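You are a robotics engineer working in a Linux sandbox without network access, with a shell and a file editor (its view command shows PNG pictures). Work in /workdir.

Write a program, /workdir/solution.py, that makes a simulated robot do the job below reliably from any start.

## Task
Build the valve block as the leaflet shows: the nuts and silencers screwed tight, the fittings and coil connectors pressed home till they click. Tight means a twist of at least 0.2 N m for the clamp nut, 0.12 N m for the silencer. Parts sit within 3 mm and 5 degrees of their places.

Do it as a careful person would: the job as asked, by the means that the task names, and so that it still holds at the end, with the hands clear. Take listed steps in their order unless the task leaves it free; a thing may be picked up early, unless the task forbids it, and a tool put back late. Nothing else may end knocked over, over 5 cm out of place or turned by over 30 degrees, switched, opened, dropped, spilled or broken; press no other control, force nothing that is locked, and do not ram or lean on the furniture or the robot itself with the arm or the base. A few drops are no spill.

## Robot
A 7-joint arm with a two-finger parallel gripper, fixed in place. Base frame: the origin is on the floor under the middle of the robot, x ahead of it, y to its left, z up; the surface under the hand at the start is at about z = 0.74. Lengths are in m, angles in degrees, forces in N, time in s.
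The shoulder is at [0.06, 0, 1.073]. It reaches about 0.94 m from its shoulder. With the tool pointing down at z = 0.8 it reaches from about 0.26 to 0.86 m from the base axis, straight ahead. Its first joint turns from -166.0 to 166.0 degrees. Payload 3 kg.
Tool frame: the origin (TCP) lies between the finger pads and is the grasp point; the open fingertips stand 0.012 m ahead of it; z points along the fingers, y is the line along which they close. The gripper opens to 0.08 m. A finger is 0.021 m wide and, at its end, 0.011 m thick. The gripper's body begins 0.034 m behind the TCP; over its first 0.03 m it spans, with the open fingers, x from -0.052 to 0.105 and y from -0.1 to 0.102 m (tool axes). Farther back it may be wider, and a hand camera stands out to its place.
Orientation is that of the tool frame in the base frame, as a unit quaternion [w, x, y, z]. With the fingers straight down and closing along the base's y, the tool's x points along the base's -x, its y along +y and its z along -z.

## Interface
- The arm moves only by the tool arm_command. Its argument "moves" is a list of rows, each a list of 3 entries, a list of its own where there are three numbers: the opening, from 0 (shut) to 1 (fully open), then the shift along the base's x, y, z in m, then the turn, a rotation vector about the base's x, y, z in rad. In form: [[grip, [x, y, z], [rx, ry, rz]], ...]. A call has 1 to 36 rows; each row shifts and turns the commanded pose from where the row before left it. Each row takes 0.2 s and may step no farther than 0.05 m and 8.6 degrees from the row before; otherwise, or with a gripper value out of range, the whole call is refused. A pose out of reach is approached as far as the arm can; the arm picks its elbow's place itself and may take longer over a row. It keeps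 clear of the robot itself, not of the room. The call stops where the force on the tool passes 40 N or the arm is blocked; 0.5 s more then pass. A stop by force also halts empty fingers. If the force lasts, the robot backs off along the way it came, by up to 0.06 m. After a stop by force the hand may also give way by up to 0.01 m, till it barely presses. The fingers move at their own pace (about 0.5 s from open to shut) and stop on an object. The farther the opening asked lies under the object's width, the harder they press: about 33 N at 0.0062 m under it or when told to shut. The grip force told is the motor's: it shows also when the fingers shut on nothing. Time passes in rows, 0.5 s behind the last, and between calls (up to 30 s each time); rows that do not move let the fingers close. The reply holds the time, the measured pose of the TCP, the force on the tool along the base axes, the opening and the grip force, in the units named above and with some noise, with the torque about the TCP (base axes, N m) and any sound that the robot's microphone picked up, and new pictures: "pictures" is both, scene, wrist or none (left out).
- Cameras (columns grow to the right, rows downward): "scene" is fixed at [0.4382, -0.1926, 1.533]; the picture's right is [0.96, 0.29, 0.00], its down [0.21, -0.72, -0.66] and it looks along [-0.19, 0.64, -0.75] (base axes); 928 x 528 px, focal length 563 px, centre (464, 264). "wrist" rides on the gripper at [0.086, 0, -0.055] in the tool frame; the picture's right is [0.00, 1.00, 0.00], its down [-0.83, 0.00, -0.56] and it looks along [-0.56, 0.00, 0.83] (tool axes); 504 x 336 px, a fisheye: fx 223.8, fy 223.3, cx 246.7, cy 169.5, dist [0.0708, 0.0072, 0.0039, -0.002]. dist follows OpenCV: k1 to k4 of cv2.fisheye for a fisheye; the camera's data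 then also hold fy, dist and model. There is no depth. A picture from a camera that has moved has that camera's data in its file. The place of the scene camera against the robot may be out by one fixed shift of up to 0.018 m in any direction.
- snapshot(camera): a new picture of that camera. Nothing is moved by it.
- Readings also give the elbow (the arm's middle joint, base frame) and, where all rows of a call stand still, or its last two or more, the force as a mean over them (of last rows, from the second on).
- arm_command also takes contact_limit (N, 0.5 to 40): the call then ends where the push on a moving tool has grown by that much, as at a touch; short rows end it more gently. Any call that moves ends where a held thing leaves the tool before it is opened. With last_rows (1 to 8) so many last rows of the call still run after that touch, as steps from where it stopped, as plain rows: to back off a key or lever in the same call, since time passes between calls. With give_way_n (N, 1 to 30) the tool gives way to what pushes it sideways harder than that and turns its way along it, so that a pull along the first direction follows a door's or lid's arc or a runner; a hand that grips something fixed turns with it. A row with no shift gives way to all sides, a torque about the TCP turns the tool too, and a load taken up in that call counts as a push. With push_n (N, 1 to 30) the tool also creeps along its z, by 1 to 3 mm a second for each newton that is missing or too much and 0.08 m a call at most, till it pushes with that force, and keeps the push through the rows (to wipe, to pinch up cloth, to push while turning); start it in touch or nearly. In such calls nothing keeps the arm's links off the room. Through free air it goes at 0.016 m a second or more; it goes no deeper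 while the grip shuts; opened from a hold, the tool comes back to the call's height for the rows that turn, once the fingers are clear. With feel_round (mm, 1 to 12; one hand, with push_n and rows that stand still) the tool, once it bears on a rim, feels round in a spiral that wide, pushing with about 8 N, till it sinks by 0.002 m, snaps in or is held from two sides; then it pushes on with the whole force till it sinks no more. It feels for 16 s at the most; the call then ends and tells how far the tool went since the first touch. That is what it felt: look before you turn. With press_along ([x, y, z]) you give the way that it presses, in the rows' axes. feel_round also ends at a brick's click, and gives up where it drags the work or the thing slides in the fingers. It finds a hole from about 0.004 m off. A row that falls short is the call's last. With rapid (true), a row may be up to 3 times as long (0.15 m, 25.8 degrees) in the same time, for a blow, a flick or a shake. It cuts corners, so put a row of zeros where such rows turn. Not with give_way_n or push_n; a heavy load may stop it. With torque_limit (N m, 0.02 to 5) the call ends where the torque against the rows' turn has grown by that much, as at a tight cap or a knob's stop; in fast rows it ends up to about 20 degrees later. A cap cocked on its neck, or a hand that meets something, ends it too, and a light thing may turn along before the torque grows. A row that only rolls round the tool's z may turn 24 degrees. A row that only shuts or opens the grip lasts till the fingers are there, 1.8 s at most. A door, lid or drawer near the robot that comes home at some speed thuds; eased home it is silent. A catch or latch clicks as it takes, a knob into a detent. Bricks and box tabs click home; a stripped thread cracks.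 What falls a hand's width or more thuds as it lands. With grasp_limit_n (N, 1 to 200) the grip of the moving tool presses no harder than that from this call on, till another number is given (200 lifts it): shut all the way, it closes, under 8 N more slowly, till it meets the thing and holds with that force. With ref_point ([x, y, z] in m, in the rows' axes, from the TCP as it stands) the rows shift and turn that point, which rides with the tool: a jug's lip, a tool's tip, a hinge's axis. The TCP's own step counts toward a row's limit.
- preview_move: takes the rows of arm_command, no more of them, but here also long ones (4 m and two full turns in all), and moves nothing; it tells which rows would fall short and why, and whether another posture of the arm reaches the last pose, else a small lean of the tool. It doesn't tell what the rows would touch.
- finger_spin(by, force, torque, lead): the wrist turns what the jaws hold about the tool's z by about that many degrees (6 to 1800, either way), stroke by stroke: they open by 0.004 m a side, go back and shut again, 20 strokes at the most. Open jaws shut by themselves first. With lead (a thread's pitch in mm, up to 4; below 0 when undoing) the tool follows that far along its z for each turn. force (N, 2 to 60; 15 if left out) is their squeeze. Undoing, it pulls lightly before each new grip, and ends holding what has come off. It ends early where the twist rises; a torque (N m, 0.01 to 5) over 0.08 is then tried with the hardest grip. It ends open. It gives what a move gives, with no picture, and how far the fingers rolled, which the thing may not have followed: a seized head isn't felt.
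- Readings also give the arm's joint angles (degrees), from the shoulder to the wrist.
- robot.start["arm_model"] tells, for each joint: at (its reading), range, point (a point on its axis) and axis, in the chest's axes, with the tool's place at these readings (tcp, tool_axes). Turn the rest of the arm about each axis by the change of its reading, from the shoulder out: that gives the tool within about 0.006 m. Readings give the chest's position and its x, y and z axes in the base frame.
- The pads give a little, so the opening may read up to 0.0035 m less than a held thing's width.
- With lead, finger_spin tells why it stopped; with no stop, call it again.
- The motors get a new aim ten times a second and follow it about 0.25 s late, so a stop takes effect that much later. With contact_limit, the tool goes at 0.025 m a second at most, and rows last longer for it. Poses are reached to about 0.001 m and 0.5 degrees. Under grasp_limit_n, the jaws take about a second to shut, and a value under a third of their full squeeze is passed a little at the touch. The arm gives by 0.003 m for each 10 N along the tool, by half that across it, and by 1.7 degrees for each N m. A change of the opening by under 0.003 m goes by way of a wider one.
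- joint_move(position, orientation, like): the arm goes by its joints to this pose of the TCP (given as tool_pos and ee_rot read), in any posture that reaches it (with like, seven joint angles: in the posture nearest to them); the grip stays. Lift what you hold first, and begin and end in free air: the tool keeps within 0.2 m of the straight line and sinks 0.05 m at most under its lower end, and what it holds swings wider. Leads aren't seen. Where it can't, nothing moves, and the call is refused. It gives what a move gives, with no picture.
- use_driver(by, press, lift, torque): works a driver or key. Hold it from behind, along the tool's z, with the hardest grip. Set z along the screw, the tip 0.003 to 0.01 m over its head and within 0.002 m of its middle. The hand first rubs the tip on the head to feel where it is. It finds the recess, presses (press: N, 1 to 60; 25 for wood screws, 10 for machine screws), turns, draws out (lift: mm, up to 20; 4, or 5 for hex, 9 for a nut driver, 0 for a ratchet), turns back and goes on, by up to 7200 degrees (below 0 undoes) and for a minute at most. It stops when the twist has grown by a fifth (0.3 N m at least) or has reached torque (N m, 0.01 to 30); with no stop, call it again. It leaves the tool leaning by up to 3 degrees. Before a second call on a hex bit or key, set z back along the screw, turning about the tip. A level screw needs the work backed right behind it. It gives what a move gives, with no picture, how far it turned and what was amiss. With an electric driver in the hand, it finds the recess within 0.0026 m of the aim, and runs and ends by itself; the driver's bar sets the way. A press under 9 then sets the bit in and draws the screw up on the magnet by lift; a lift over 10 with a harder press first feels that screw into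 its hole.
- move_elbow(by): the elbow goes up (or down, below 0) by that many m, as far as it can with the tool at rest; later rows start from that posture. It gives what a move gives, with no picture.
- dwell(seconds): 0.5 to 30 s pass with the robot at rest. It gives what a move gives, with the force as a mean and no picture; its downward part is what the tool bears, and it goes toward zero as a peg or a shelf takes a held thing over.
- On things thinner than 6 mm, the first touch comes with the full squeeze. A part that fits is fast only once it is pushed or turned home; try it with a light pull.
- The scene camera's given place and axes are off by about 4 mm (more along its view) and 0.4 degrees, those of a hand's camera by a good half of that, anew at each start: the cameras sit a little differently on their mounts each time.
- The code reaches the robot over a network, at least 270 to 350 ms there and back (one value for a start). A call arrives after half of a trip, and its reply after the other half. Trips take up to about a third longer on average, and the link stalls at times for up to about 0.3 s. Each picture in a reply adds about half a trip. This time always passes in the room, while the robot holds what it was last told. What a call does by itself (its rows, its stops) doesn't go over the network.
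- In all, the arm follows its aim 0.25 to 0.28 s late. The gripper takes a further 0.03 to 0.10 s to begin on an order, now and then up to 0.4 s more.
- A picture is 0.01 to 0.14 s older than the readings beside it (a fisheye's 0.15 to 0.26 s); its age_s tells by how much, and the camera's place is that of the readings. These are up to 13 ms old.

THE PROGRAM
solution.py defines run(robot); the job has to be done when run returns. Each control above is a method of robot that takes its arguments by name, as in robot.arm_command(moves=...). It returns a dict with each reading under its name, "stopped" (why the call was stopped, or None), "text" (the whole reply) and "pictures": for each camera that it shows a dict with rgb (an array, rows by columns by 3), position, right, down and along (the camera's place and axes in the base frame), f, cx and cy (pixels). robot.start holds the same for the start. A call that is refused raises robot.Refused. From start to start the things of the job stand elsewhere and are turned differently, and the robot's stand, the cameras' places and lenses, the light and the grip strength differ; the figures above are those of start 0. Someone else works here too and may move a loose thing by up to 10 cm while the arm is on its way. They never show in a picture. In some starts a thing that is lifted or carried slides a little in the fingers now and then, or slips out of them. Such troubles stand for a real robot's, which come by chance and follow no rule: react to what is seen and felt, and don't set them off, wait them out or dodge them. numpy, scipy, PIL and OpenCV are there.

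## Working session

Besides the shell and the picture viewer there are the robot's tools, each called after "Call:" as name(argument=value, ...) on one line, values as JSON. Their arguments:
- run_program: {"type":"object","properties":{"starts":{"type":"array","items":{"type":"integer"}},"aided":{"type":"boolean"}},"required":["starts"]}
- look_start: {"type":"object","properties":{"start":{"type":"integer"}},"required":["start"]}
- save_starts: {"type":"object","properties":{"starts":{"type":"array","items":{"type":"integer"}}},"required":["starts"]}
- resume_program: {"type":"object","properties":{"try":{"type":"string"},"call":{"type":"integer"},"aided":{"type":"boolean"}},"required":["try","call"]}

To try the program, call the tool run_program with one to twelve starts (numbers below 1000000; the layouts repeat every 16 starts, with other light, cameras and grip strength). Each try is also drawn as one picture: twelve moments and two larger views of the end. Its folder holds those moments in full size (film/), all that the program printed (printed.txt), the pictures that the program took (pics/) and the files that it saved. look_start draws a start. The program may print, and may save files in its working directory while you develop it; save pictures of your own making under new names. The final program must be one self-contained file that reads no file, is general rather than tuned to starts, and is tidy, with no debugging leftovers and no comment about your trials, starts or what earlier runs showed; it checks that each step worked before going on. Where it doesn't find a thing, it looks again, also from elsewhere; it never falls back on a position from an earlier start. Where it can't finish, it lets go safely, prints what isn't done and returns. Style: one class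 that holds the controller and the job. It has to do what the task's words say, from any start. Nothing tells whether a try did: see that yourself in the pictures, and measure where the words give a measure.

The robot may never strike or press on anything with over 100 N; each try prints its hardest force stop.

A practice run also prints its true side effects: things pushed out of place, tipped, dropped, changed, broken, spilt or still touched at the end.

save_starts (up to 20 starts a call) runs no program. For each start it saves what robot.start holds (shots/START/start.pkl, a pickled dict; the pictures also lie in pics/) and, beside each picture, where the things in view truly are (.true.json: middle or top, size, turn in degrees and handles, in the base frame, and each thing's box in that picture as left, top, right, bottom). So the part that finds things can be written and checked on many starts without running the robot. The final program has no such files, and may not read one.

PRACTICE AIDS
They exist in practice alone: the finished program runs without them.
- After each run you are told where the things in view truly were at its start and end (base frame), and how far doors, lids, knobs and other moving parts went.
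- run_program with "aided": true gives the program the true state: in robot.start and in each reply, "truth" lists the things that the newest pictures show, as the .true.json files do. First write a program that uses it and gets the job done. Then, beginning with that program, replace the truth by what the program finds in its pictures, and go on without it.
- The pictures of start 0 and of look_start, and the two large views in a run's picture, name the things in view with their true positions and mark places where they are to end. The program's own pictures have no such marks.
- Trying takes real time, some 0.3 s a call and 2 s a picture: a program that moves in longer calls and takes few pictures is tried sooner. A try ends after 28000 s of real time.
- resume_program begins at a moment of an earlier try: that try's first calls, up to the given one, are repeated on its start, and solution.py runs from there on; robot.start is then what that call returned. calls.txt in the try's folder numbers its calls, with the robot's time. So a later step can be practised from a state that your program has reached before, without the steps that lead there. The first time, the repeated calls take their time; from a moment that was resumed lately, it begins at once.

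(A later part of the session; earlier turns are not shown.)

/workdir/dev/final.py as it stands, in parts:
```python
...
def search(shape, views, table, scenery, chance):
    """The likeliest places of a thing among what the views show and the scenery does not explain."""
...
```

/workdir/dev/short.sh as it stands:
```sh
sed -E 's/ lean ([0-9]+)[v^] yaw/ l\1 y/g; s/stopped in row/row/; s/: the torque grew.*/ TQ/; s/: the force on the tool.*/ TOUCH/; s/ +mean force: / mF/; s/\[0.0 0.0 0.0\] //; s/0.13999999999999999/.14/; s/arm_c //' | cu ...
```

```bash
cd /workdir/runs; n=$(grep -n "MISHAP the connector slipped" 023_start182/log.txt | cut -d: -f1); sed -n "$((n-8)),$((n+8))p" 023_start182/log.txt | sh ../dev/short.sh 170; echo ...;  n=$(grep -n "MISHAP the connector does not" 023_start182/log.txt | cut -d: -f1); sed -n "$((n-125)),$((n+2))p" 023_start182/log.txt | sh ../dev/short.sh 150
```

```text
  <refit True connector [-210.1 179.5 0.1] l0 y -244.4 cpu 0.1
  #576 1174s 2x [0.5 0.3 -6.0] r1 g38  -> [-209.9 178.4 42.6] l10 y -244.2 F[0.3 0.7 0.3] Tz0.03 w37.7 g0  
  #577 1176s 5x [0.0 0.0 -24.0] r0 g38 conta=4.0 -> [-209.7 178.0 18.3] l10 y -244.2 F[-0.4 0.4 0.2] Tz0.01 w37.7 g0  
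  #578 1177s 1x r0 g0  -> [-209.7 178.1 18.5] l10 y -244.2 F[-0.9 -1.5 0.2] Tz-0.01 w21.4 g30 mF[-0.02, 0.15, -0.12]
  #579 1178s 3x [0.0 0.0 12.0] r0 g0 conta=10 -> [-208.6 178.5 30.8] l10 y -244.2 F[0.1 -0.3 -0.2] Tz-0.01 w21.4 g30  
   grasp [1.9 0.0 18.4] [-0.174 0.000 -0.985]
 >insert
  #580 1181s 5x [0.0 0.0 119.0] r0 g0  -> [-209.4 177.5 149.1] l10 y -244.2 F[0.8 -0.3 0.4] Tz0.01 w0.0 g21  
  MISHAP the connector slipped out of the fingers
<move  plan connector cost 3.6 seats True w22/38 at [-209.2 178.0 19.0] l10 y -245.7 cpu 2.5
#581 1182s 4x [0.0 0.0 20.0] r0 g0  -> [-209.4 177.4 149.3] l10 y -244.2 F[-0.2 0.4 0.7] Tz-0.01 w0.0 g22 STOP row 1: the held thing left the too 
#582 1184s 4x [0.0 0.0 20.0] r0 g0  -> [-209.4 177.4 170.0] l10 y -244.2 F[-0.2 -0.5 0.4] Tz0.01 w0.0 g21  
#583 1186s 2x [0.0 0.0 45.7] r0 g0  -> [-208.9 176.6 215.1] l10 y -244.2 F[-0.5 0.1 -0.1] Tz0.03 w0.0 g22  
#584 1188s joint   -> [-22.1 -18.6 214.7] l0 y -252.2 F[0.2 0.2 -0.1] Tz0.02 w0.0 g21  
#585 look
#586 1192s joint   -> [-196.7 -15.5 215.3] l0 y 80.9 F[0.0 -0.2 0.3] Tz-0.02 w0.0 g22  
#587 look
...
    #615 1247s 5x [0.0 0.0 25.0] r0 g29  -> [-15.9 33.8 113.2] l11 y -179.8 F[0.4 0.3 0.6] Tz0.00 w28.3 g0  
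   #616 look
   >check_seated  
      settle q0.59 seen1.29 moved [-0.0 -0.7 0.6] [-0.0 -0.0 -0.2]
<move  plan connector cost 3.6 seats True w22/38 at [-209.1 176.8 19.0] l10 y -243.9 cpu 4.2
>choose
 >plan connector [-247.5 224.8 0.1] l0 y 41.8
 <plan plan connector cost 7.8 seats True w22/38 at [-245.2 222.2 18.2] l30 y -228.2 cpu 1.0
<choose plan connector cost 7.8 seats True w22/38 at [-245.2 222.2 18.2] l30 y -228.2 cpu 1.0
>move plan connector cost 7.8 seats True w22/38 at [-245.2 222.2 18.2] l30 y -228.2
 >inspect connector [-247.5 224.8 0.1] l0 y 41.8  37.600
  #617 1251s 1x [0.0 0.0 15.1] r0 g29  -> [-16.2 34.0 127.8] l11 y -179.9 F[-1.1 0.7 -0.6] Tz0.04 w28.3 g0  
  #618 1253s joint   -> [-245.3 222.1 129.2] l30 y -228.0 F[0.6 1.0 -0.4] Tz-0.05 w28.3 g0  
  #619 1255s 2x [0.0 0.0 -30.0] r0 g38  -> [-245.2 222.8 99.9] l30 y -228.1 F[-1.0 0.7 -0.2] Tz0.06 w37.4 g0  
  #620 look
    identify q0.70 seen1.26 [-247.8 225.3 0.1] l0 y 42.4
 <inspect  connector [-247.8 225.3 0.1] l0 y 42.4 cpu 0.7
 >plan connector [-247.8 225.3 0.1] l0 y 42.4
 <plan plan connector cost 7.8 seats True w22/38 at [-245.4 222.7 18.2] l30 y -227.6 cpu 1.0
 >pick plan connector cost 7.8 seats True w22/38 at [-245.4 222.7 18.2] l30 y -227.6
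  #621 1258s joint   -> [-245.0 222.7 99.8] l30 y -227.5 F[0.2 0.3 -0.4] Tz0.00 w37.4 g0  
  #622 1260s 4x [0.0 0.0 -51.8] r0 g38  -> [-245.0 223.1 47.5] l30 y -227.6 F[-0.6 0.2 -0.6] Tz-0.02 w37.4 g0  
  #623 look
  >refit connector [-247.8 225.3 0.1] l0 y -227.6 
     settle q0.64 seen1.24 moved [0.8 1.1 0.0] [-0.0 0.0 0.8]
  <refit True connector [-248.9 226.1 0.1] l0 y -226.8 cpu 0.1
  #624 1262s 2x [0.8 1.1 -6.0] r1 g38  -> [-246.4 224.1 42.4] l30 y -226.8 F[0.1 0.3 -0.2] Tz0.03 w37.4 g0  
  #625 1264s 5x [0.0 0.0 -24.0] r0 g38 conta=4.0 -> [-246.4 223.2 17.4] l30 y -226.8 F[0.2 0.1 0.3] Tz0.01 w37.4 g0  
  #626 1265s 1x r0 g0  -> [-246.7 223.1 17.6] l30 y -226.8 F[0.9 0.1 0.0] Tz-0.01 w21.4 g30 mF[0.25, -0.12, 0.05]
  #627 1267s 3x [0.0 0.0 12.0] r0 g0 conta=10 -> [-245.9 223.8 30.2] l30 y -226.8 F[0.2 0.4 -1.0] Tz-0.02 w21.4 g30  
   grasp [5.6 0.0 17.0] [-0.500 0.000 -0.866]
 >insert
  #628 1269s 4x [0.0 0.0 93.5] r0 g0  -> [-246.5 222.2 123.1] l30 y -226.8 F[0.6 -0.3 0.0] Tz-0.02 w21.3 g30  
  #629 1274s joint   -> [54.2 37.0 124.0] l30 y -90.1 F[-0.5 1.1 -0.6] Tz0.01 w21.3 g30  
  #630 look
  >refit_manifold 
  >refit_held 
     settle q0.49 seen1.04 moved [-0.8 -0.3 -3.3] [0.4 -0.3 0.1]
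     settle q0.48 seen0.86 moved [4.8 -0.4 -2.8] [0.3 -3.3 -0.0]
    grasp [6.5 0.3 20.2] [-0.505 0.007 -0.863]
  #631 1276s 2x [1.1 0.2 -10.7] r1 g0  -> [53.2 38.0 113.4] l30 y -89.9 F[0.4 -0.9 0.1] Tz0.01 w21.3 g30  
  #632 look
  >refit_manifold 
  >refit_held 
     settle q0.49 seen1.05 moved [-1.1 -0.6 -3.3] [0.3 -0.8 0.3]
     settle q0.59 seen1.14 moved [7.2 -0.2 -4.5] [-0.2 -16.5 -0.5]
    grasp [14.1 0.1 17.2] [-0.725 -0.007 -0.689]
  >press_home 
   #633 1280s 4x [-1.9 -0.5 -9.7] r16 g0 conta=4 -> [53.9 35.9 103.1] l47 y -89.6 F[-0.6 0.7 -0.3] Tz-0.01 w21.3 g30  
   #634 1281s 7x [0.0 0.0 -13.0] r0 g0 conta=4 -> [54.1 36.6 99.5] l47 y -89.6 F[0.2 -0.1 0.4] Tz-0.01 w21.3 g30 STOP row 5 TOUCH
   #635 1284s 6x r0 g0 push_=10 -> [53.7 37.8 98.9] l46 y -89.5 F[0.7 -0.3 8.7] Tz-0.04 w21.3 g30 mF[0.23, -0.06, 8.45]
   #636 1288s 6x r0 g0 push_=10 feel_=3 -> [53.6 39.3 93.2] l46 y -89.4 F[0.0 0.3 2.8] Tz0.00 w21.3 g30 STOP row 6: it sank and bears again, or mF[0.9
   #637 1290s 6x r0 g0 push_=10 -> [53.5 39.7 93.0] l46 y -89.6 F[-2.6 -0.6 9.9] Tz0.07 w21.3 g30 mF[-2.52, -0.38, 9.1]
   #638 1292s 6x r0 g0 push_=18.0 -> [53.4 40.0 93.1] l46 y -89.6 F[-5.5 -1.2 17.6] Tz0.04 w21.3 g30 mF[-5.55, -0.9, 17.05]
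   >holds_fast
    #639 1294s dwell  secon=1 -> [53.4 40.0 93.1] l46 y -89.4 F[-6.4 -0.6 18.3] Tz0.02 w21.3 g30 mF[-5.7, -0.82, 17.63]
    #640 1296s 8x [0.0 0.0 7.3] r0 g0  -> [53.6 39.8 93.5] l46 y -89.6 F[-0.1 0.4 1.3] Tz0.00 w21.3 g30  
    #641 1298s dwell  secon=1 -> [53.6 39.8 93.5] l46 y -89.6 F[-0.4 -0.4 1.9] Tz0.01 w21.3 g30 mF[-0.37, 0.14, 0.81]
    #642 1300s 8x [0.0 0.0 -7.3] r0 g0  -> [53.5 40.2 93.1] l46 y -89.5 F[-4.3 0.6 17.1] Tz0.02 w21.3 g30  
   <holds_fast False cpu 0.0
  <press_home False cpu 0.0
  #643 1302s 3x [0.0 0.0 5.1] r0 g0  -> [53.7 40.0 93.3] l46 y -89.5 F[-1.6 0.7 6.3] Tz0.01 w21.3 g30  
  #644 1304s 6x [0.0 0.0 21.3] r0 g0 conta=10 -> [53.4 39.1 112.8] l46 y -89.6 F[-0.6 -0.8 -0.5] Tz0.00 w21.3 g30  
  #645 look
  >refit_manifold 
  >refit_held 
     settle q0.47 seen1.14 moved [0.5 0.5 -0.1] [0.8 -0.1 0.3]
     settle q0.45 seen0.79 moved [-0.8 0.1 0.7] [0.3 4.0 -0.0]
    grasp [14.5 -0.4 16.9] [-0.726 0.008 -0.688]
  >press_home 
   #646 1307s 4x [-4.0 -0.2 -10.9] r1 g0 conta=4 -> [54.3 35.3 102.1] l46 y -89.5 F[0.2 0.2 0.1] Tz0.02 w21.3 g29  
   #647 1309s 7x [0.0 0.0 -13.0] r0 g0 conta=4 -> [54.5 35.6 99.8] l46 y -89.5 F[-0.2 -0.5 0.9] Tz0.01 w21.3 g30 STOP row 4 TOUCH
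   #648 1311s 6x r0 g0 push_=10 -> [54.1 37.6 99.1] l46 y -89.6 F[2.1 0.0 9.4] Tz0.01 w21.3 g30 mF[-0.77, -0.22, 8.34]
   #649 1317s 6x r0 g0 push_=10 feel_=3 -> [53.2 40.0 93.5] l47 y -89.7 F[0.4 -0.6 1.7] Tz0.01 w21.3 g30 STOP row 6: it sank and bears again, or mF[1.
   #650 1319s 6x r0 g0 push_=10 -> [53.2 40.4 93.2] l47 y -89.7 F[-2.4 -0.9 10.4] Tz-0.01 w21.3 g30 mF[-2.45, -0.79, 9.19]
   #651 1322s 6x r0 g0 push_=18.0 -> [53.1 40.7 93.2] l47 y -89.7 F[-6.6 -1.5 17.5] Tz0.02 w21.3 g30 mF[-5.33, -1.32, 17.36]
   >holds_fast
    #652 1323s dwell  secon=1 -> [53.1 40.7 93.2] l47 y -89.7 F[-5.3 -1.0 17.8] Tz0.00 w21.3 g30 mF[-5.61, -1.22, 18.24]
    #653 1326s 8x [0.0 0.0 7.1] r0 g0  -> [53.1 40.3 93.6] l47 y -89.7 F[-0.6 -0.1 1.8] Tz0.01 w21.3 g30  
    #654 1328s dwell  secon=1 -> [53.2 40.4 93.6] l47 y -89.7 F[-1.2 0.5 0.7] Tz-0.01 w21.3 g30 mF[-0.55, -0.27, 0.94]
    #655 1330s 8x [0.0 0.0 -7.1] r0 g0  -> [53.0 40.7 93.2] l47 y -89.7 F[-3.3 -2.0 14.9] Tz0.04 w21.3 g30  
   <holds_fast False cpu 0.0
  <press_home False cpu 0.1
  #656 1332s 3x [0.0 0.0 4.5] r0 g0  -> [53.2 40.5 93.4] l47 y -89.7 F[0.0 0.6 4.5] Tz0.01 w21.3 g30  
  #657 1334s 6x [0.0 0.0 21.9] r0 g0 conta=10 -> [53.4 39.5 113.7] l47 y -89.7 F[0.4 -0.6 -1.3] Tz-0.01 w21.3 g30  
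  #658 look
  >refit_manifold 
   >refit manifold [0.0 -0.0 0.0] l0 y 0.0  
      settle q0.75 seen0.68 moved [-0.3 -0.2 -0.0] [0.0 0.0 -0.0]
   <refit True manifold [0.0 0.0 -0.0] l0 y 0.0 cpu 0.3
  >refit_held 
     settle q0.46 seen0.81 moved [-0.5 -0.2 0.0] [0.4 1.8 0.3]
     settle q0.46 seen0.81 moved [-1.7 -0.2 0.7] [0.2 5.1 -1.1]
    grasp [12.4 0.3 18.0] [-0.661 -0.002 -0.750]
  >press_home 
   #659 1338s 5x [-3.8 -0.6 -11.4] r5 g0 conta=4 -> [54.2 35.3 102.7] l41 y -88.6 F[0.9 -0.8 -0.1] Tz0.00 w21.3 g30  
   #660 1340s 7x [0.0 0.0 -13.0] r0 g0 conta=4 -> [54.1 35.7 99.3] l41 y -88.5 F[0.3 0.2 0.9] Tz0.00 w21.3 g30 STOP row 4 TOUCH
   #661 1342s 6x r0 g0 push_=10 -> [53.7 37.1 95.2] l41 y -88.6 F[4.3 0.1 1.4] Tz-0.01 w21.3 g30 mF[1.48, -0.34, 5.59]
   #662 1344s 6x r0 g0 push_=10 -> [53.7 37.5 92.8] l41 y -88.6 F[0.5 -0.9 10.1] Tz-0.02 w21.3 g30 mF[2.07, -1.06, 8.44]
   #663 1346s 6x r0 g0 push_=18.0 -> [53.5 37.5 92.7] l41 y -88.5 F[0.1 -0.5 17.2] Tz-0.03 w21.3 g30 mF[0.58, -0.23, 16.41]
   >holds_fast
    #664 1348s dwell  secon=1 -> [53.4 37.5 92.7] l41 y -88.5 F[-0.4 -0.5 17.6] Tz-0.06 w21.3 g30 mF[0.63, -0.37, 17.46]
    #665 1351s 8x [0.0 0.0 7.1] r0 g0  -> [53.9 37.4 92.9] l41 y -88.6 F[4.0 0.8 3.7] Tz-0.02 w21.3 g30  
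    #666 1353s dwell  secon=1 -> [54.0 37.4 92.9] l41 y -88.5 F[4.3 1.0 3.8] Tz-0.04 w21.3 g30 mF[3.87, 0.95, 3.61]
    #667 1355s 8x [0.0 0.0 -7.1] r0 g0  -> [53.6 37.8 92.6] l41 y -88.6 F[-1.7 -1.2 18.1] Tz-0.01 w21.3 g30  
   <holds_fast False cpu 0.0
  <press_home False cpu 0.0
  #668 1357s 3x [0.0 0.0 5.4] r0 g0  -> [53.5 37.3 92.9] l41 y -88.5 F[5.4 0.8 5.6] Tz-0.02 w21.3 g30  
  #669 1359s 6x [0.0 0.0 20.9] r0 g0 conta=10 -> [53.9 35.5 110.7] l42 y -88.5 F[0.4 0.2 -1.5] Tz0.00 w21.3 g30  
  >park
   >choose_place
   <choose_place release [-251.2 -26.2 3.7] l20 y -89.7 spare 0 end [-251.2 -26.2 0.1] l0 y -89.7 cpu 1.4
   #670 1362s 2x [0.0 0.0 36.1] r0 g0  -> [53.5 35.2 146.5] l42 y -88.5 F[-0.3 -0.2 -0.9] Tz-0.01 w21.3 g30  
   #671 1364s joint   -> [-251.4 -31.4 150.4] l21 y -88.1 F[-0.2 0.7 0.2] Tz-0.01 w21.3 g30  
   #672 1368s 7x [0.0 0.0 -100.1] r0 g0  -> [-251.6 -31.8 49.1] l21 y -88.1 F[0.6 -0.3 -0.1] Tz-0.02 w21.3 g30  
   #673 look
   >refit_held 
      settle q0.51 seen0.81 moved [0.1 -0.1 0.5] [0.1 0.8 0.5]
      settle q0.56 seen1.16 moved [1.4 0.2 0.0] [0.2 -5.0 0.3]
     grasp [12.4 0.5 17.5] [-0.651 0.004 -0.759]
   #674 1370s 3x [-0.4 0.2 -13.6] r1 g0 conta=3 -> [-252.0 -32.3 35.7] l21 y -88.7 F[-0.5 0.3 -0.2] Tz-0.01 w21.3 g30  
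   #675 1373s 10x [0.0 0.0 -15.0] r0 g0 conta=2 -> [-251.3 -31.4 23.5] l21 y -88.7 F[0.6 -0.4 0.5] Tz-0.03 w21.3 g30 STOP row 10 TOUCH
   >let_go
    #676 1375s 1x r0 g29  -> [-251.4 -31.5 23.5] l21 y -88.7 F[0.5 0.8 0.7] Tz0.04 w28.5 g0 mF[-0.05, -0.09, -0.06]
    #677 1377s 5x [0.0 0.0 25.0] r0 g29  -> [-251.7 -31.7 48.9] l21 y -88.7 F[-0.3 1.8 -0.2] Tz0.00 w28.5 g0  
  MISHAP the connector does not go in
<move  plan connector cost 7.8 seats True w22/38 at [-244.8 222.9 18.2] l30 y -228.4 cpu 9.9
#678 1378s 4x [0.0 0.0 20.0] r0 g29  -> [-251.8 -32.0 68.7] l21 y -88.7 F[0.1 0.7 0.4] Tz-0.01 w28.5 g0  
```

```bash
cd /workdir/dev; export OMP_NUM_THREADS=1; cat v7.py; python3 v7.py 023_start182 630 632 645 658 673; sed -n "918,1000p" ../runs/023_start187/log.txt | sh short.sh 150
```

```text
from view import *
# zoomed views of the held part: python3 v7.py RUN n...
j=Replay(sys.argv[1]); ims=[]
for n in map(int,sys.argv[2:]):
    v=j.at(max(k for k in j.looks if k<=n)); j.scenery(); p=j.held or min((t for t in j.things if t.pose is not None and t.kind),key=lambda t:length(t.pose[:3,3]-j.tool[:3,3]))
    c=project(v,apply(inv(v.pose)@p.pose,p.shape.middle)); r=int(70 if p.shape.radius<40 else 160); sc=280/r
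    for th in ([j.leaflet],[p,j.manifold,j.holder]):
        im=j.draw(v,th,sc); x,y=int(c.real*sc),int(c.imag*sc); im=cv2.copyMakeBorder(im,280,280,280,280,0)[y+70:y+490,x+70:x+490].copy(); cv2.putText(im,f'#{j.n}',(5,20),0,.6,(0,255,255),2); ims.append(im)
sheet(ims,4)
>move plan clamp bar cost 49.0 seats False w10/26 at [-15.7 152.0 20.5] l2 y -219.6
 >inspect clamp bar [-22.5 151.1 10.9] l90 y 50.6  25.700
  #428 875s 2x [0.0 0.0 36.7] r0 g63  -> [17.4 15.5 112.2] l0 y -181.2 F[-0.6 -0.2 -0.5] Tz0.04 w62.7 g0  
  #429 877s joint   -> [-15.4 151.9 114.7] l2 y -219.7 F[-0.3 -0.2 -0.2] Tz0.03 w62.7 g0  
  #430 878s 1x [0.0 0.0 -15.0] r0 g26  -> [-15.3 151.4 99.7] l2 y -219.7 F[0.0 0.4 0.0] Tz0.02 w25.6 g0  
  #431 look
    identify q0.88 seen1.01 [-16.7 159.4 14.2] l89 y 68.4
  #432 881s 1x [0.0 0.0 10.9] r0 g26  -> [-15.3 151.1 110.3] l2 y -219.7 F[0.3 0.1 -0.5] Tz0.01 w25.6 g0  
  #433 884s joint   -> [-19.5 155.0 110.5] l0 y -134.9 F[-0.5 0.5 0.3] Tz0.01 w25.6 g0  
  #434 look
  #435 889s joint   -> [-19.1 154.8 110.7] l0 y -214.6 F[0.2 -0.3 0.2] Tz-0.01 w25.6 g0  
  #436 look
    identify q0.79 seen2.89 [-16.5 158.8 11.6] l90 y 50.5
 <inspect  clamp bar [-16.5 158.8 11.6] l90 y 50.5 cpu 3.3
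 >plan clamp bar [-16.5 158.8 11.6] l90 y 50.5
 <plan plan clamp bar cost 49.3 seats False w10/26 at [-16.1 151.9 21.2] l2 y -219.7 cpu 0.7
 >pick plan clamp bar cost 49.3 seats False w10/26 at [-16.1 151.9 21.2] l2 y -219.7
  #437 892s joint   -> [-16.6 152.1 110.5] l2 y -219.7 F[0.1 0.4 -0.1] Tz0.02 w25.6 g0  
  #438 894s 4x [0.0 0.0 -59.6] r0 g26  -> [-16.4 152.2 50.9] l2 y -219.6 F[-1.3 0.4 1.2] Tz0.00 w25.6 g0  
  #439 look
  >refit clamp bar [-16.5 158.8 11.6] l90 y 50.5 
     settle q0.89 seen0.82 moved [0.1 -0.6 0.0] [-0.0 -0.0 -0.0]
  <refit True clamp bar [-15.9 158.4 11.6] l90 y 50.5 cpu 0.1
  #440 896s 2x [0.1 -0.6 -6.0] r0 g26  -> [-14.7 152.5 46.3] l2 y -219.6 F[-0.6 0.0 0.4] Tz0.01 w25.6 g0  
  #441 898s 5x [0.0 0.0 -24.0] r0 g26 conta=4.0 -> [-15.9 151.2 20.9] l2 y -219.6 F[0.7 0.0 0.3] Tz0.01 w25.6 g0  
  #442 899s 1x r0 g0  -> [-15.9 151.2 21.0] l2 y -219.6 F[-0.7 0.5 0.7] Tz-0.01 w9.4 g21 mF[0.08, -0.45, -0.28]
  #443 901s 3x [0.0 0.0 12.0] r0 g0 conta=10 -> [-15.5 151.0 32.9] l2 y -219.6 F[-0.2 0.3 -1.0] Tz0.00 w9.4 g21  
   grasp [-4.9 -5.0 9.3] [0.000 1.000 0.000]
 >park
  >choose_place
  <choose_place release [-254.0 22.6 8.0] l90 y -43.1 spare 0 end [-254.0 22.6 8.0] l90 y -43.1 cpu 2.9
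  #444 905s 2x [0.0 0.0 46.8] r0 g0  -> [-14.4 151.9 77.8] l2 y -219.6 F[-0.6 0.6 -1.6] Tz-0.01 w9.4 g21  
  #445 909s joint   -> [-252.0 28.6 79.6] l0 y -59.9 F[-0.5 -0.1 -0.3] Tz-0.02 w9.4 g21  
  #446 911s 3x [0.0 0.0 -37.8] r0 g0  -> [-252.3 29.0 41.7] l0 y -60.0 F[-0.5 -0.7 -0.9] Tz0.04 w9.4 g21  
  #447 look
  >refit_held 
     settle q0.84 seen0.65 moved [1.3 -0.5 -4.4] [1.3 -0.2 0.1]
     settle q0.80 seen0.60 moved [0.2 -2.1 0.6] [0.1 -0.2 -0.1]
    grasp [-5.1 -3.6 13.7] [0.001 1.000 0.003]
  #448 913s 2x [-1.2 0.8 -8.7] r1 g0 conta=3 -> [-253.5 29.7 33.4] l1 y -60.0 F[0.5 1.1 -0.6] Tz0.03 w9.4 g21  
  #449 916s 10x [0.0 0.0 -15.0] r0 g0 conta=2 -> [-254.5 29.7 19.1] l1 y -60.0 F[-0.4 -0.1 0.5] Tz0.01 w9.4 g21  
  >topple
   #450 917s 1x r0 g30  -> [-254.4 29.6 19.1] l1 y -60.0 F[-0.1 -0.8 1.1] Tz-0.03 w29.4 g0 mF[-0.11, 0.06, 0.06]
   #451 919s 4x [8.7 -2.3 5.8] r0 g30  -> [-246.0 33.4 23.5] l1 y -60.0 F[0.7 -0.1 -0.2] Tz0.00 w29.4 g0  
   #452 920s 3x [3.9 -1.0 3.2] r0 g30  -> [-242.5 36.1 27.2] l1 y -60.0 F[-0.1 0.5 -0.4] Tz0.01 w29.4 g0  
   #453 922s 4x [6.8 -1.8 2.0] r0 g30  -> [-236.9 38.5 29.6] l1 y -60.0 F[-0.4 0.5 -0.3] Tz-0.01 w29.4 g0  
   #454 925s 9x [-2.9 0.8 20.0] r0 g30  -> [-238.9 39.3 49.4] l1 y -60.0 F[0.3 0.2 -0.2] Tz0.00 w29.4 g0  
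  >let_go
   #455 926s 1x r0 g17  -> [-238.9 39.3 49.1] l1 y -60.0 F[-0.9 -0.1 0.4] Tz-0.01 w16.2 g0 mF[0.18, -0.17, -0.05]
   #456 928s 5x [0.0 0.0 25.0] r0 g17  -> [-239.1 38.8 75.0] l1 y -60.0 F[0.1 -0.1 0.1] Tz0.02 w16.2 g0  
<move  plan clamp bar cost 49.0 seats False w10/26 at [-15.7 152.0 20.5] l2 y -219.6 cpu 8.0
>choose
 >plan clamp bar [-254.0 22.6 8.0] l90 y -43.1
 <plan plan clamp bar cost inf seats False cpu 0.4
 >plan clamp bar [-254.0 22.6 8.0] l90 y -43.1
 <plan plan clamp bar cost 44.6 seats False w10/26 at [-249.7 25.1 15.0] l0 y -239.7 cpu 0.7
<choose plan clamp bar cost 44.6 seats False w10/26 at [-249.7 25.1 15.0] l0 y -239.7 cpu 1.1
>move plan clamp bar cost 44.6 seats False w10/26 at [-249.7 25.1 15.0] l0 y -239.7
 >inspect clamp bar [-254.0 22.6 8.0] l90 y -43.1  25.700
  #457 930s 2x [0.0 0.0 25.5] r0 g17  -> [-238.0 37.9 99.7] l1 y -60.0 F[-0.3 -0.3 -0.7] Tz0.02 w16.2 g0  
  #458 936s joint   -> [-249.8 25.4 100.3] l0 y -239.6 F[-0.4 0.7 -0.6] Tz-0.03 w16.2 g0  
  #459 937s 1x r0 g26  -> [-249.8 25.4 100.3] l0 y -239.6 F[0.0 0.2 -0.2] Tz0.01 w25.4 g0 mF[0.08, 0.09, 0.15]
  #460 look
    identify q0.82 seen0.68 [-248.7 20.6 7.4] l90 y -150.2
  #461 940s 1x [0.0 0.0 7.9] r0 g26  -> [-249.7 25.3 107.9] l0 y -239.6 F[0.9 -0.8 -0.7] Tz0.04 w25.4 g0  
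  #462 943s joint   -> [-249.6 25.2 107.5] l0 y -154.6 F[-0.3 0.0 -0.5] Tz0.01 w25.4 g0  
  #463 look
  #464 948s joint   -> [-249.9 24.7 107.8] l0 y -234.8 F[0.6 -0.8 0.2] Tz-0.03 w25.4 g0  
  #465 look
    identify q0.80 seen2.82 [-251.5 25.3 8.0] l90 y 29.0
 <inspect  clamp bar [-251.5 25.3 8.0] l90 y 29.0 cpu 3.7
 >plan clamp bar [-251.5 25.3 8.0] l90 y 29.0
 <plan plan clamp bar cost 44.6 seats False w10/26 at [-247.2 27.8 15.0] l0 y -240.0 cpu 0.8
 >pick plan clamp bar cost 44.6 seats False w10/26 at [-247.2 27.8 15.0] l0 y -240.0
  #466 951s joint   -> [-247.2 27.9 107.9] l0 y -240.1 F[-0.1 0.1 -0.4] Tz-0.02 w25.4 g0  
  #467 953s 4x [0.0 0.0 -63.0] r0 g26  -> [-248.1 28.6 45.9] l0 y -240.0 F[0.6 -0.8 -0.4] Tz0.01 w25.4 g0  
  #468 look
  >refit clamp bar [-251.5 25.3 8.0] l90 y 29.0 
     settle q0.82 seen0.81 moved [0.0 -0.5 0.0] [0.0 -0.0 -0.1]
  <refit True clamp bar [-251.2 25.0 8.0] l90 y 28.9 cpu 0.1
  #469 955s 2x [0.0 -0.5 -6.0] r0 g26  -> [-247.4 27.1 39.1] l0 y -240.0 F[-0.1 0.4 -0.2] Tz0.02 w25.4 g0  
  #470 957s 5x [0.0 0.0 -24.0] r0 g26 conta=4.0 -> [-246.7 26.6 15.2] l0 y -240.0 F[0.3 0.6 -0.1] Tz0.04 w25.4 g0  
  #471 958s 1x r0 g0  -> [-246.8 26.5 15.6] l0 y -240.0 F[-0.6 -0.6 2.0] Tz0.01 w9.1 g21 mF[0.09, 0.25, 0.52]
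```

View /workdir/pics/s.png

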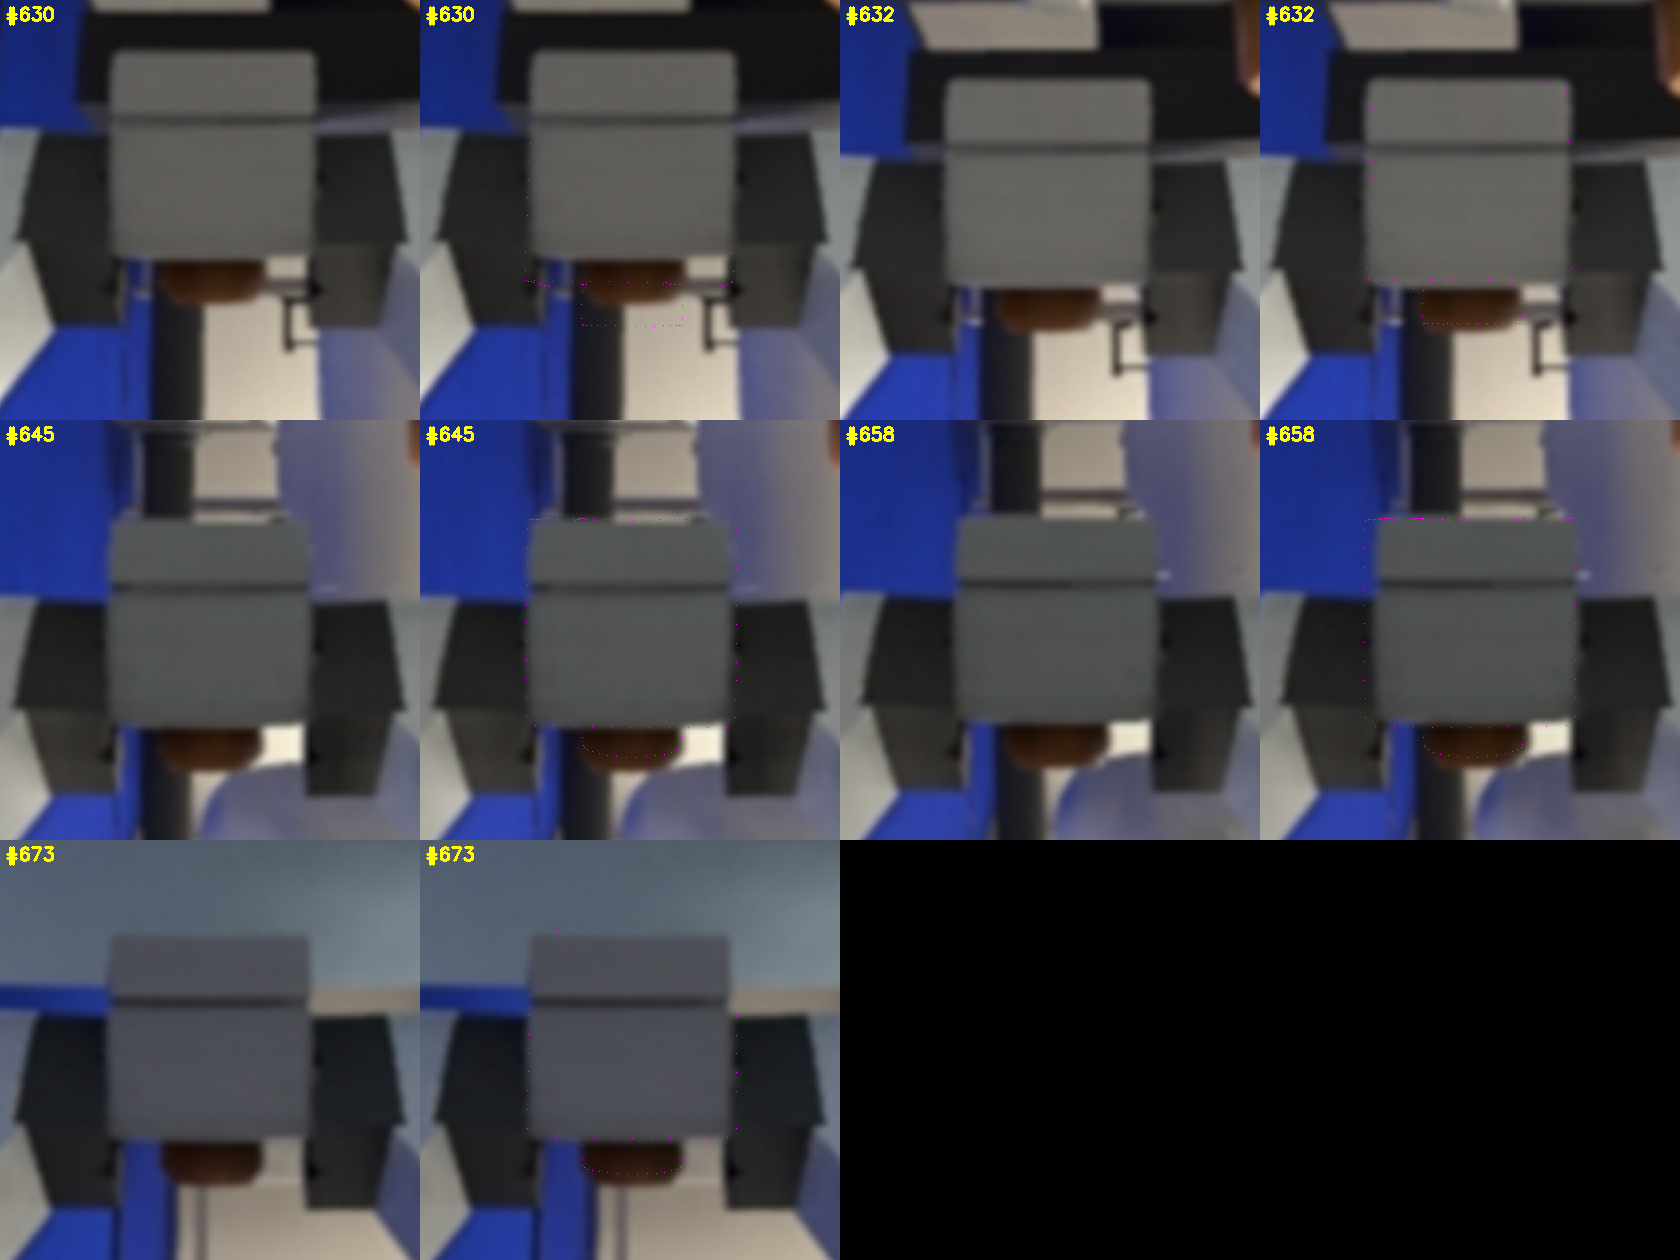

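```bash
cd /workdir/dev; export OMP_NUM_THREADS=1; sed -n "1000,1032p" ../runs/023_start187/log.txt | sh short.sh 150; echo ...; sed -n "1395,1450p" ../runs/023_start187/log.txt | sh short.sh 150; grep -l topple ../runs/*/log.txt
```

```text
  #471 958s 1x r0 g0  -> [-246.8 26.5 15.6] l0 y -240.0 F[-0.6 -0.6 2.0] Tz0.01 w9.1 g21 mF[0.09, 0.25, 0.52]
  #472 960s 3x [0.0 0.0 12.0] r0 g0 conta=10 -> [-246.2 27.7 26.4] l0 y -240.0 F[-0.2 0.2 -1.7] Tz-0.03 w9.1 g22  
   grasp [-0.9 5.0 7.6] [0.000 -1.000 0.000]
 >park
  >choose_place
  <choose_place release [-254.0 22.6 8.0] l90 y -43.1 spare 0 end [-254.0 22.6 8.0] l90 y -43.1 cpu 3.4
  #473 964s 1x [0.0 0.0 13.5] r0 g0  -> [-246.2 27.4 40.6] l0 y -240.0 F[0.2 0.2 -1.5] Tz-0.04 w9.1 g21  
  #474 965s joint   -> [-249.6 25.0 40.6] l0 y -240.0 F[1.3 -0.1 -0.3] Tz-0.01 w9.1 g21  
  #475 look
  >refit_held 
     settle q0.75 seen0.57 moved [-0.1 0.3 -0.5] [-0.8 0.1 -0.0]
     settle q0.76 seen0.57 moved [1.0 3.6 -0.3] [-0.9 -0.9 -0.0]
    grasp [-1.1 5.1 8.1] [0.000 -1.000 -0.002]
  #476 968s 3x [0.1 -0.4 -12.5] r1 g0 conta=3 -> [-249.1 23.7 27.8] l1 y -240.0 F[0.1 0.3 -0.9] Tz-0.01 w9.1 g21  
  #477 970s 10x [0.0 0.0 -15.0] r0 g0 conta=2 -> [-249.1 24.7 16.8] l1 y -240.0 F[-0.2 -0.3 -0.8] Tz0.00 w9.2 g21 STOP row 10 TOUCH
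  >topple
   #478 972s 1x r0 g30  -> [-249.1 24.7 16.9] l1 y -240.0 F[0.0 0.1 -0.1] Tz0.00 w29.5 g0 mF[0.16, -0.13, -0.3]
   #479 974s 4x [-8.7 2.3 7.4] r0 g30  -> [-256.9 19.9 25.0] l1 y -240.0 F[-0.3 -0.3 0.2] Tz-0.01 w29.5 g0  
   #480 975s 3x [-3.9 1.0 3.2] r0 g30  -> [-260.8 17.7 28.4] l1 y -239.9 F[-0.4 -0.6 -0.2] Tz0.04 w29.5 g0  
   #481 977s 4x [-6.8 1.8 2.0] r0 g30  -> [-266.3 13.7 29.8] l1 y -239.9 F[0.1 -0.5 0.2] Tz0.01 w29.5 g0  
   #482 979s 9x [2.9 -0.8 20.0] r0 g30  -> [-263.8 15.3 49.6] l1 y -240.0 F[0.3 0.1 0.4] Tz0.02 w29.5 g0  
  >let_go
   #483 980s 1x r0 g17  -> [-263.9 15.3 49.4] l1 y -240.0 F[0.5 -0.1 -0.4] Tz-0.01 w16.4 g0 mF[-0.29, -0.08, 0.01]
   #484 982s 5x [0.0 0.0 25.0] r0 g17  -> [-263.6 14.1 75.7] l1 y -239.9 F[0.2 -0.2 0.2] Tz0.02 w16.4 g0  
<move  plan clamp bar cost 44.6 seats False w10/26 at [-249.7 25.1 15.0] l0 y -239.7 cpu 9.1
>choose
 >plan clamp bar [-254.0 22.6 8.0] l90 y -43.1
 <plan plan clamp bar cost inf seats False cpu 0.6
 >plan clamp bar [-254.0 22.6 8.0] l90 y -43.1
 <plan plan clamp bar cost 44.6 seats False w10/26 at [-249.7 25.1 15.0] l0 y -239.7 cpu 0.9
<choose plan clamp bar cost 44.6 seats False w10/26 at [-249.7 25.1 15.0] l0 y -239.7 cpu 1.5
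>move plan clamp bar cost 44.6 seats False w10/26 at [-249.7 25.1 15.0] l0 y -239.7
 >inspect clamp bar [-254.0 22.6 8.0] l90 y -43.1  25.700
...
  #670 1367s 5x [0.0 0.0 -24.0] r0 g26 conta=4.0 -> [-253.8 22.7 14.7] l0 y -60.1 F[-1.5 0.9 0.0] Tz0.03 w25.6 g0  
  #671 1368s 1x r0 g0  -> [-254.0 23.2 15.1] l0 y -60.1 F[0.2 -0.2 0.8] Tz0.02 w9.6 g21 mF[0.14, 0.15, 0.37]
  #672 1369s 3x [0.0 0.0 12.0] r0 g0 conta=10 -> [-254.0 23.8 27.1] l0 y -60.1 F[1.4 -0.4 -0.5] Tz0.04 w9.6 g21  
   grasp [0.6 5.0 7.2] [0.000 -1.000 0.000]
 >park
  >choose_place
  <choose_place release [-254.0 22.6 8.0] l90 y -43.1 spare 0 end [-254.0 22.6 8.0] l90 y -43.1 cpu 4.0
  #673 1375s 3x [0.0 0.0 53.1] r0 g0  -> [-253.8 22.6 80.1] l0 y -60.1 F[-0.2 0.2 -0.3] Tz0.00 w9.6 g21  
  #674 1381s joint   -> [-250.4 25.7 79.8] l0 y -239.5 F[0.3 -0.3 -1.5] Tz0.02 w9.6 g21  
  #675 1382s 3x [0.0 0.0 -39.8] r0 g0  -> [-250.0 25.9 40.3] l0 y -239.5 F[-0.7 1.0 -1.1] Tz0.00 w9.6 g21  
  #676 look
  >refit_held 
     settle q0.75 seen0.60 moved [-0.0 -0.0 0.1] [-0.5 -0.7 0.0]
     settle q0.76 seen0.61 moved [-0.8 -2.5 0.1] [-0.6 0.2 0.0]
    grasp [0.6 5.0 7.1] [-0.000 -1.000 -0.015]
  #677 1385s 3x [0.1 -0.1 -13.2] r1 g0 conta=3 -> [-250.1 26.4 26.6] l1 y -239.6 F[-0.7 0.0 -0.8] Tz0.02 w9.6 g21  
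  #678 1388s 10x [0.0 0.0 -15.0] r0 g0 conta=2 -> [-250.1 26.1 15.1] l1 y -239.6 F[-0.3 -0.4 -0.5] Tz-0.01 w9.6 g21 STOP row 10 TOUCH
  >topple
   #679 1389s 1x r0 g30  -> [-250.8 26.6 15.2] l1 y -239.6 F[0.0 0.2 0.7] Tz-0.03 w29.5 g0 mF[-0.27, -0.15, 0.32]
   #680 1391s 5x [-8.7 2.3 9.5] r0 g30  -> [-257.5 21.2 25.4] l1 y -239.6 F[0.0 0.2 0.4] Tz0.01 w29.5 g0  
   #681 1392s 3x [-3.9 1.0 3.3] r0 g30  -> [-261.8 19.4 28.4] l1 y -239.6 F[0.1 0.4 -0.7] Tz0.00 w29.6 g0  
   #682 1394s 4x [-6.8 1.8 2.1] r0 g30  -> [-267.8 16.0 29.6] l1 y -239.6 F[0.5 0.2 0.0] Tz0.02 w29.5 g0  
   #683 1396s 9x [2.9 -0.8 20.0] r0 g30  -> [-265.8 16.5 50.4] l1 y -239.6 F[0.3 0.3 -0.1] Tz-0.02 w29.5 g0  
  >let_go
   #684 1398s 1x r0 g17  -> [-265.9 16.5 50.2] l1 y -239.6 F[0.9 0.9 0.3] Tz0.01 w16.5 g0 mF[0.21, 0.01, -0.01]
   #685 1400s 5x [0.0 0.0 25.0] r0 g17  -> [-264.9 17.2 75.4] l1 y -239.6 F[0.1 0.2 -0.8] Tz0.00 w16.5 g0  
<move  plan clamp bar cost 44.6 seats False w10/26 at [-249.7 25.1 15.0] l0 y -239.7 cpu 10.0
>choose
 >plan clamp bar [-254.0 22.6 8.0] l90 y -43.1
 <plan plan clamp bar cost inf seats False cpu 0.4
 >plan clamp bar [-254.0 22.6 8.0] l90 y -43.1
 <plan plan clamp bar cost 44.6 seats False w10/26 at [-249.7 25.1 15.0] l0 y -239.7 cpu 1.0
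<choose plan clamp bar cost 44.6 seats False w10/26 at [-249.7 25.1 15.0] l0 y -239.7 cpu 1.5
>move plan clamp bar cost 44.6 seats False w10/26 at [-249.7 25.1 15.0] l0 y -239.7
 >inspect clamp bar [-254.0 22.6 8.0] l90 y -43.1  25.700
  #686 1403s 2x [0.0 0.0 25.1] r0 g17  -> [-264.7 16.3 100.1] l1 y -239.6 F[-0.1 0.5 -0.5] Tz-0.01 w16.5 g0  
  #687 1404s joint   -> [-249.7 25.2 99.5] l0 y -239.6 F[0.0 -0.4 -0.8] Tz0.00 w16.5 g0  
  #688 1405s 1x r0 g26  -> [-250.0 25.4 100.1] l0 y -239.6 F[-0.2 0.4 0.8] Tz-0.02 w25.6 g0 mF[0.14, 0.11, 0.12]
  #689 look
    identify q0.82 seen1.15 [-263.1 19.9 0.8] l1 y -59.5
  #690 1408s 1x [0.0 0.0 7.9] r0 g26  -> [-249.8 25.3 107.8] l0 y -239.6 F[-0.2 -0.6 0.7] Tz0.05 w25.6 g0  
  #691 1411s joint   -> [-250.3 24.8 108.0] l0 y -154.6 F[0.4 0.3 0.3] Tz0.00 w25.6 g0  
  #692 look
  #693 1416s joint   -> [-250.0 25.2 108.0] l0 y -234.9 F[1.2 -0.4 0.1] Tz-0.02 w25.6 g0  
  #694 look
    identify q0.80 seen3.49 [-262.1 18.2 0.3] l0 y -59.6
 <inspect  clamp bar [-262.1 18.2 0.3] l0 y -59.6 cpu 4.0
 >plan clamp bar [-262.1 18.2 0.3] l0 y -59.6
 <plan plan clamp bar cost 4.1 seats True w16/32 at [-254.0 4.4 16.8] l0 y -239.6 cpu 0.6
 >pick plan clamp bar cost 4.1 seats True w16/32 at [-254.0 4.4 16.8] l0 y -239.6
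  #695 1420s joint   -> [-253.8 4.3 108.4] l0 y -239.6 F[-0.3 0.1 0.4] Tz0.01 w25.6 g0  
  #696 1421s 4x [0.0 0.0 -61.1] r0 g32  -> [-253.9 4.3 46.7] l0 y -239.6 F[0.5 0.6 0.3] Tz0.01 w31.8 g0  
  #697 look
  >refit clamp bar [-262.1 18.2 0.3] l0 y -59.6 
     settle q0.76 seen1.07 moved [0.3 1.2 -0.0] [-0.0 0.0 0.0]
  <refit True clamp bar [-262.8 19.2 0.3] l0 y -59.6 cpu 0.1
../runs/023_start187/log.txt
```

```bash
cd /workdir/runs; cat > ../dev/s1.py <<'E'
import re,glob,sys,collections
E={'silencer':7,'nut':14,'fitting':9,'connector':7,'valve':8,'blanking':8,'clamp':23}
out=collections.defaultdict(list)
for f in sorted(glob.glob(sys.argv[1]+'/log.txt')):
    L=open(f).read().split('\n'); name=None
    for i,l in enumerate(L):
        if l.startswith('>move'): name=next(k for k in E if k in l)
        if '>press_home' in l:
            k=i+1
            while '<press_home' not in L[k] and 'MISHAP' not in L[k]: k+=1
            rows=[x for x in L[i+1:k] if '->' in x]
            if not rows: continue
            z=lambda x: float(re.search(r'-> \[\S+ \S+ (\S+)\]',x)[1])
            t=z(rows[0])-E[name]-3; lean=re.search(r'lean (\d+)',rows[0])[1]
            out[name].append(f"{z(rows[-1])-t:.1f}"+(f'/l{lean}' if int(lean)>5 else '')+('f' if any('feel_' in x for x in rows) else '')+('' if 'True' in L[k] else '!'+f.split('start')[1][:-8]))
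for k,v in out.items(): print(k,' '.join(v))
E
python3 ../dev/s1.py '02[0-3]*'
```

```text
silencer 1.7/l9 2.2 1.7/l61f 2.7 2.6 2.7 2.8/l62f 2.2 3.1 3.4 2.7 2.0 4.3 3.3 2.0 2.8 2.4 2.3/l50 3.5 3.1 2.9 1.6 3.9 2.6 2.0 2.5 2.6 5.4/l50 2.5 3.0 3.3 2.9 2.8 3.5/l51 3.0 0.6/l10 2.5 2.4
fitting -1.6 -1.1 -1.1 -1.7 -0.6 -2.2 -0.8 -0.9 -1.1 -0.1 -0.7 -1.8 -0.1 -1.3 -1.8 -1.8 0.1 -2.5 -0.7 -1.0 -0.8 -1.3 -1.5 -1.8 -2.0 0.0 -1.6 -1.6 0.6 0.5 -0.4 -1.7 6.0/l50f!179 12.0/l51!179 5.2/l49f!179 1.9/l50f!179 -5.3/l59!179 -2.0 -0.3 -0.5 -0.9 -1.2 -0.5 -0.8 -1.1 -1.2 -1.3 -0.6 -0.3 -0.2 -1.2 -1.1
valve 0.0 0.2 0.6 -0.5 0.2 -0.4 1.2 1.1 -1.1 -0.9/l20 -1.3 0.0 0.1 -0.6 -0.3 -0.6 0.3 0.9 -1.7 -0.2 0.0 0.2 0.3 0.0 -0.7 -0.8 0.2 -0.6 -1.2/l10 0.0 -0.3 -1.5 0.7 -0.7 0.3 -0.7 0.2 -0.6 0.2 -1.1 -0.1 -1.6 0.6/l11 -1.4/l19
blanking 0.1 -0.7 -0.7 0.4 -0.5 -1.2 0.2/l11 -1.3 0.0 -0.3 -0.5 0.0 -0.3 -0.4 -0.8
clamp -1.1 -2.0 -1.6 -1.6 -0.8 -1.3 0.0 -1.2 -0.4 -0.6 -0.5/l10 -0.5 -1.6
nut 5.3 5.9 4.2 5.4 5.6 5.5 5.7 5.5 4.1f 5.7 5.6 6.1 6.1 5.0 5.4 5.2 4.3 5.6 5.3 5.5 4.8 5.6 5.1 5.2 4.5 5.3
connector 0.0 0.6 0.9 0.1 0.1 -1.3/l12 0.8 0.1/l10 0.5/l11 0.1 -0.2 1.6/l21 0.7 1.4 -0.3/l12 1.2 0.3 0.9 0.6 0.1 1.1 1.2 1.0/l20f 0.5/l20 0.1 0.0 0.1 0.8/l11 0.0/l47f!182 1.1/l46f!182 -0.1/l41!182 -0.1 1.0 0.5/l20f -0.1 1.3 0.5 0.5/l10 -1.0 -0.7/l30 0.8/l20
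```

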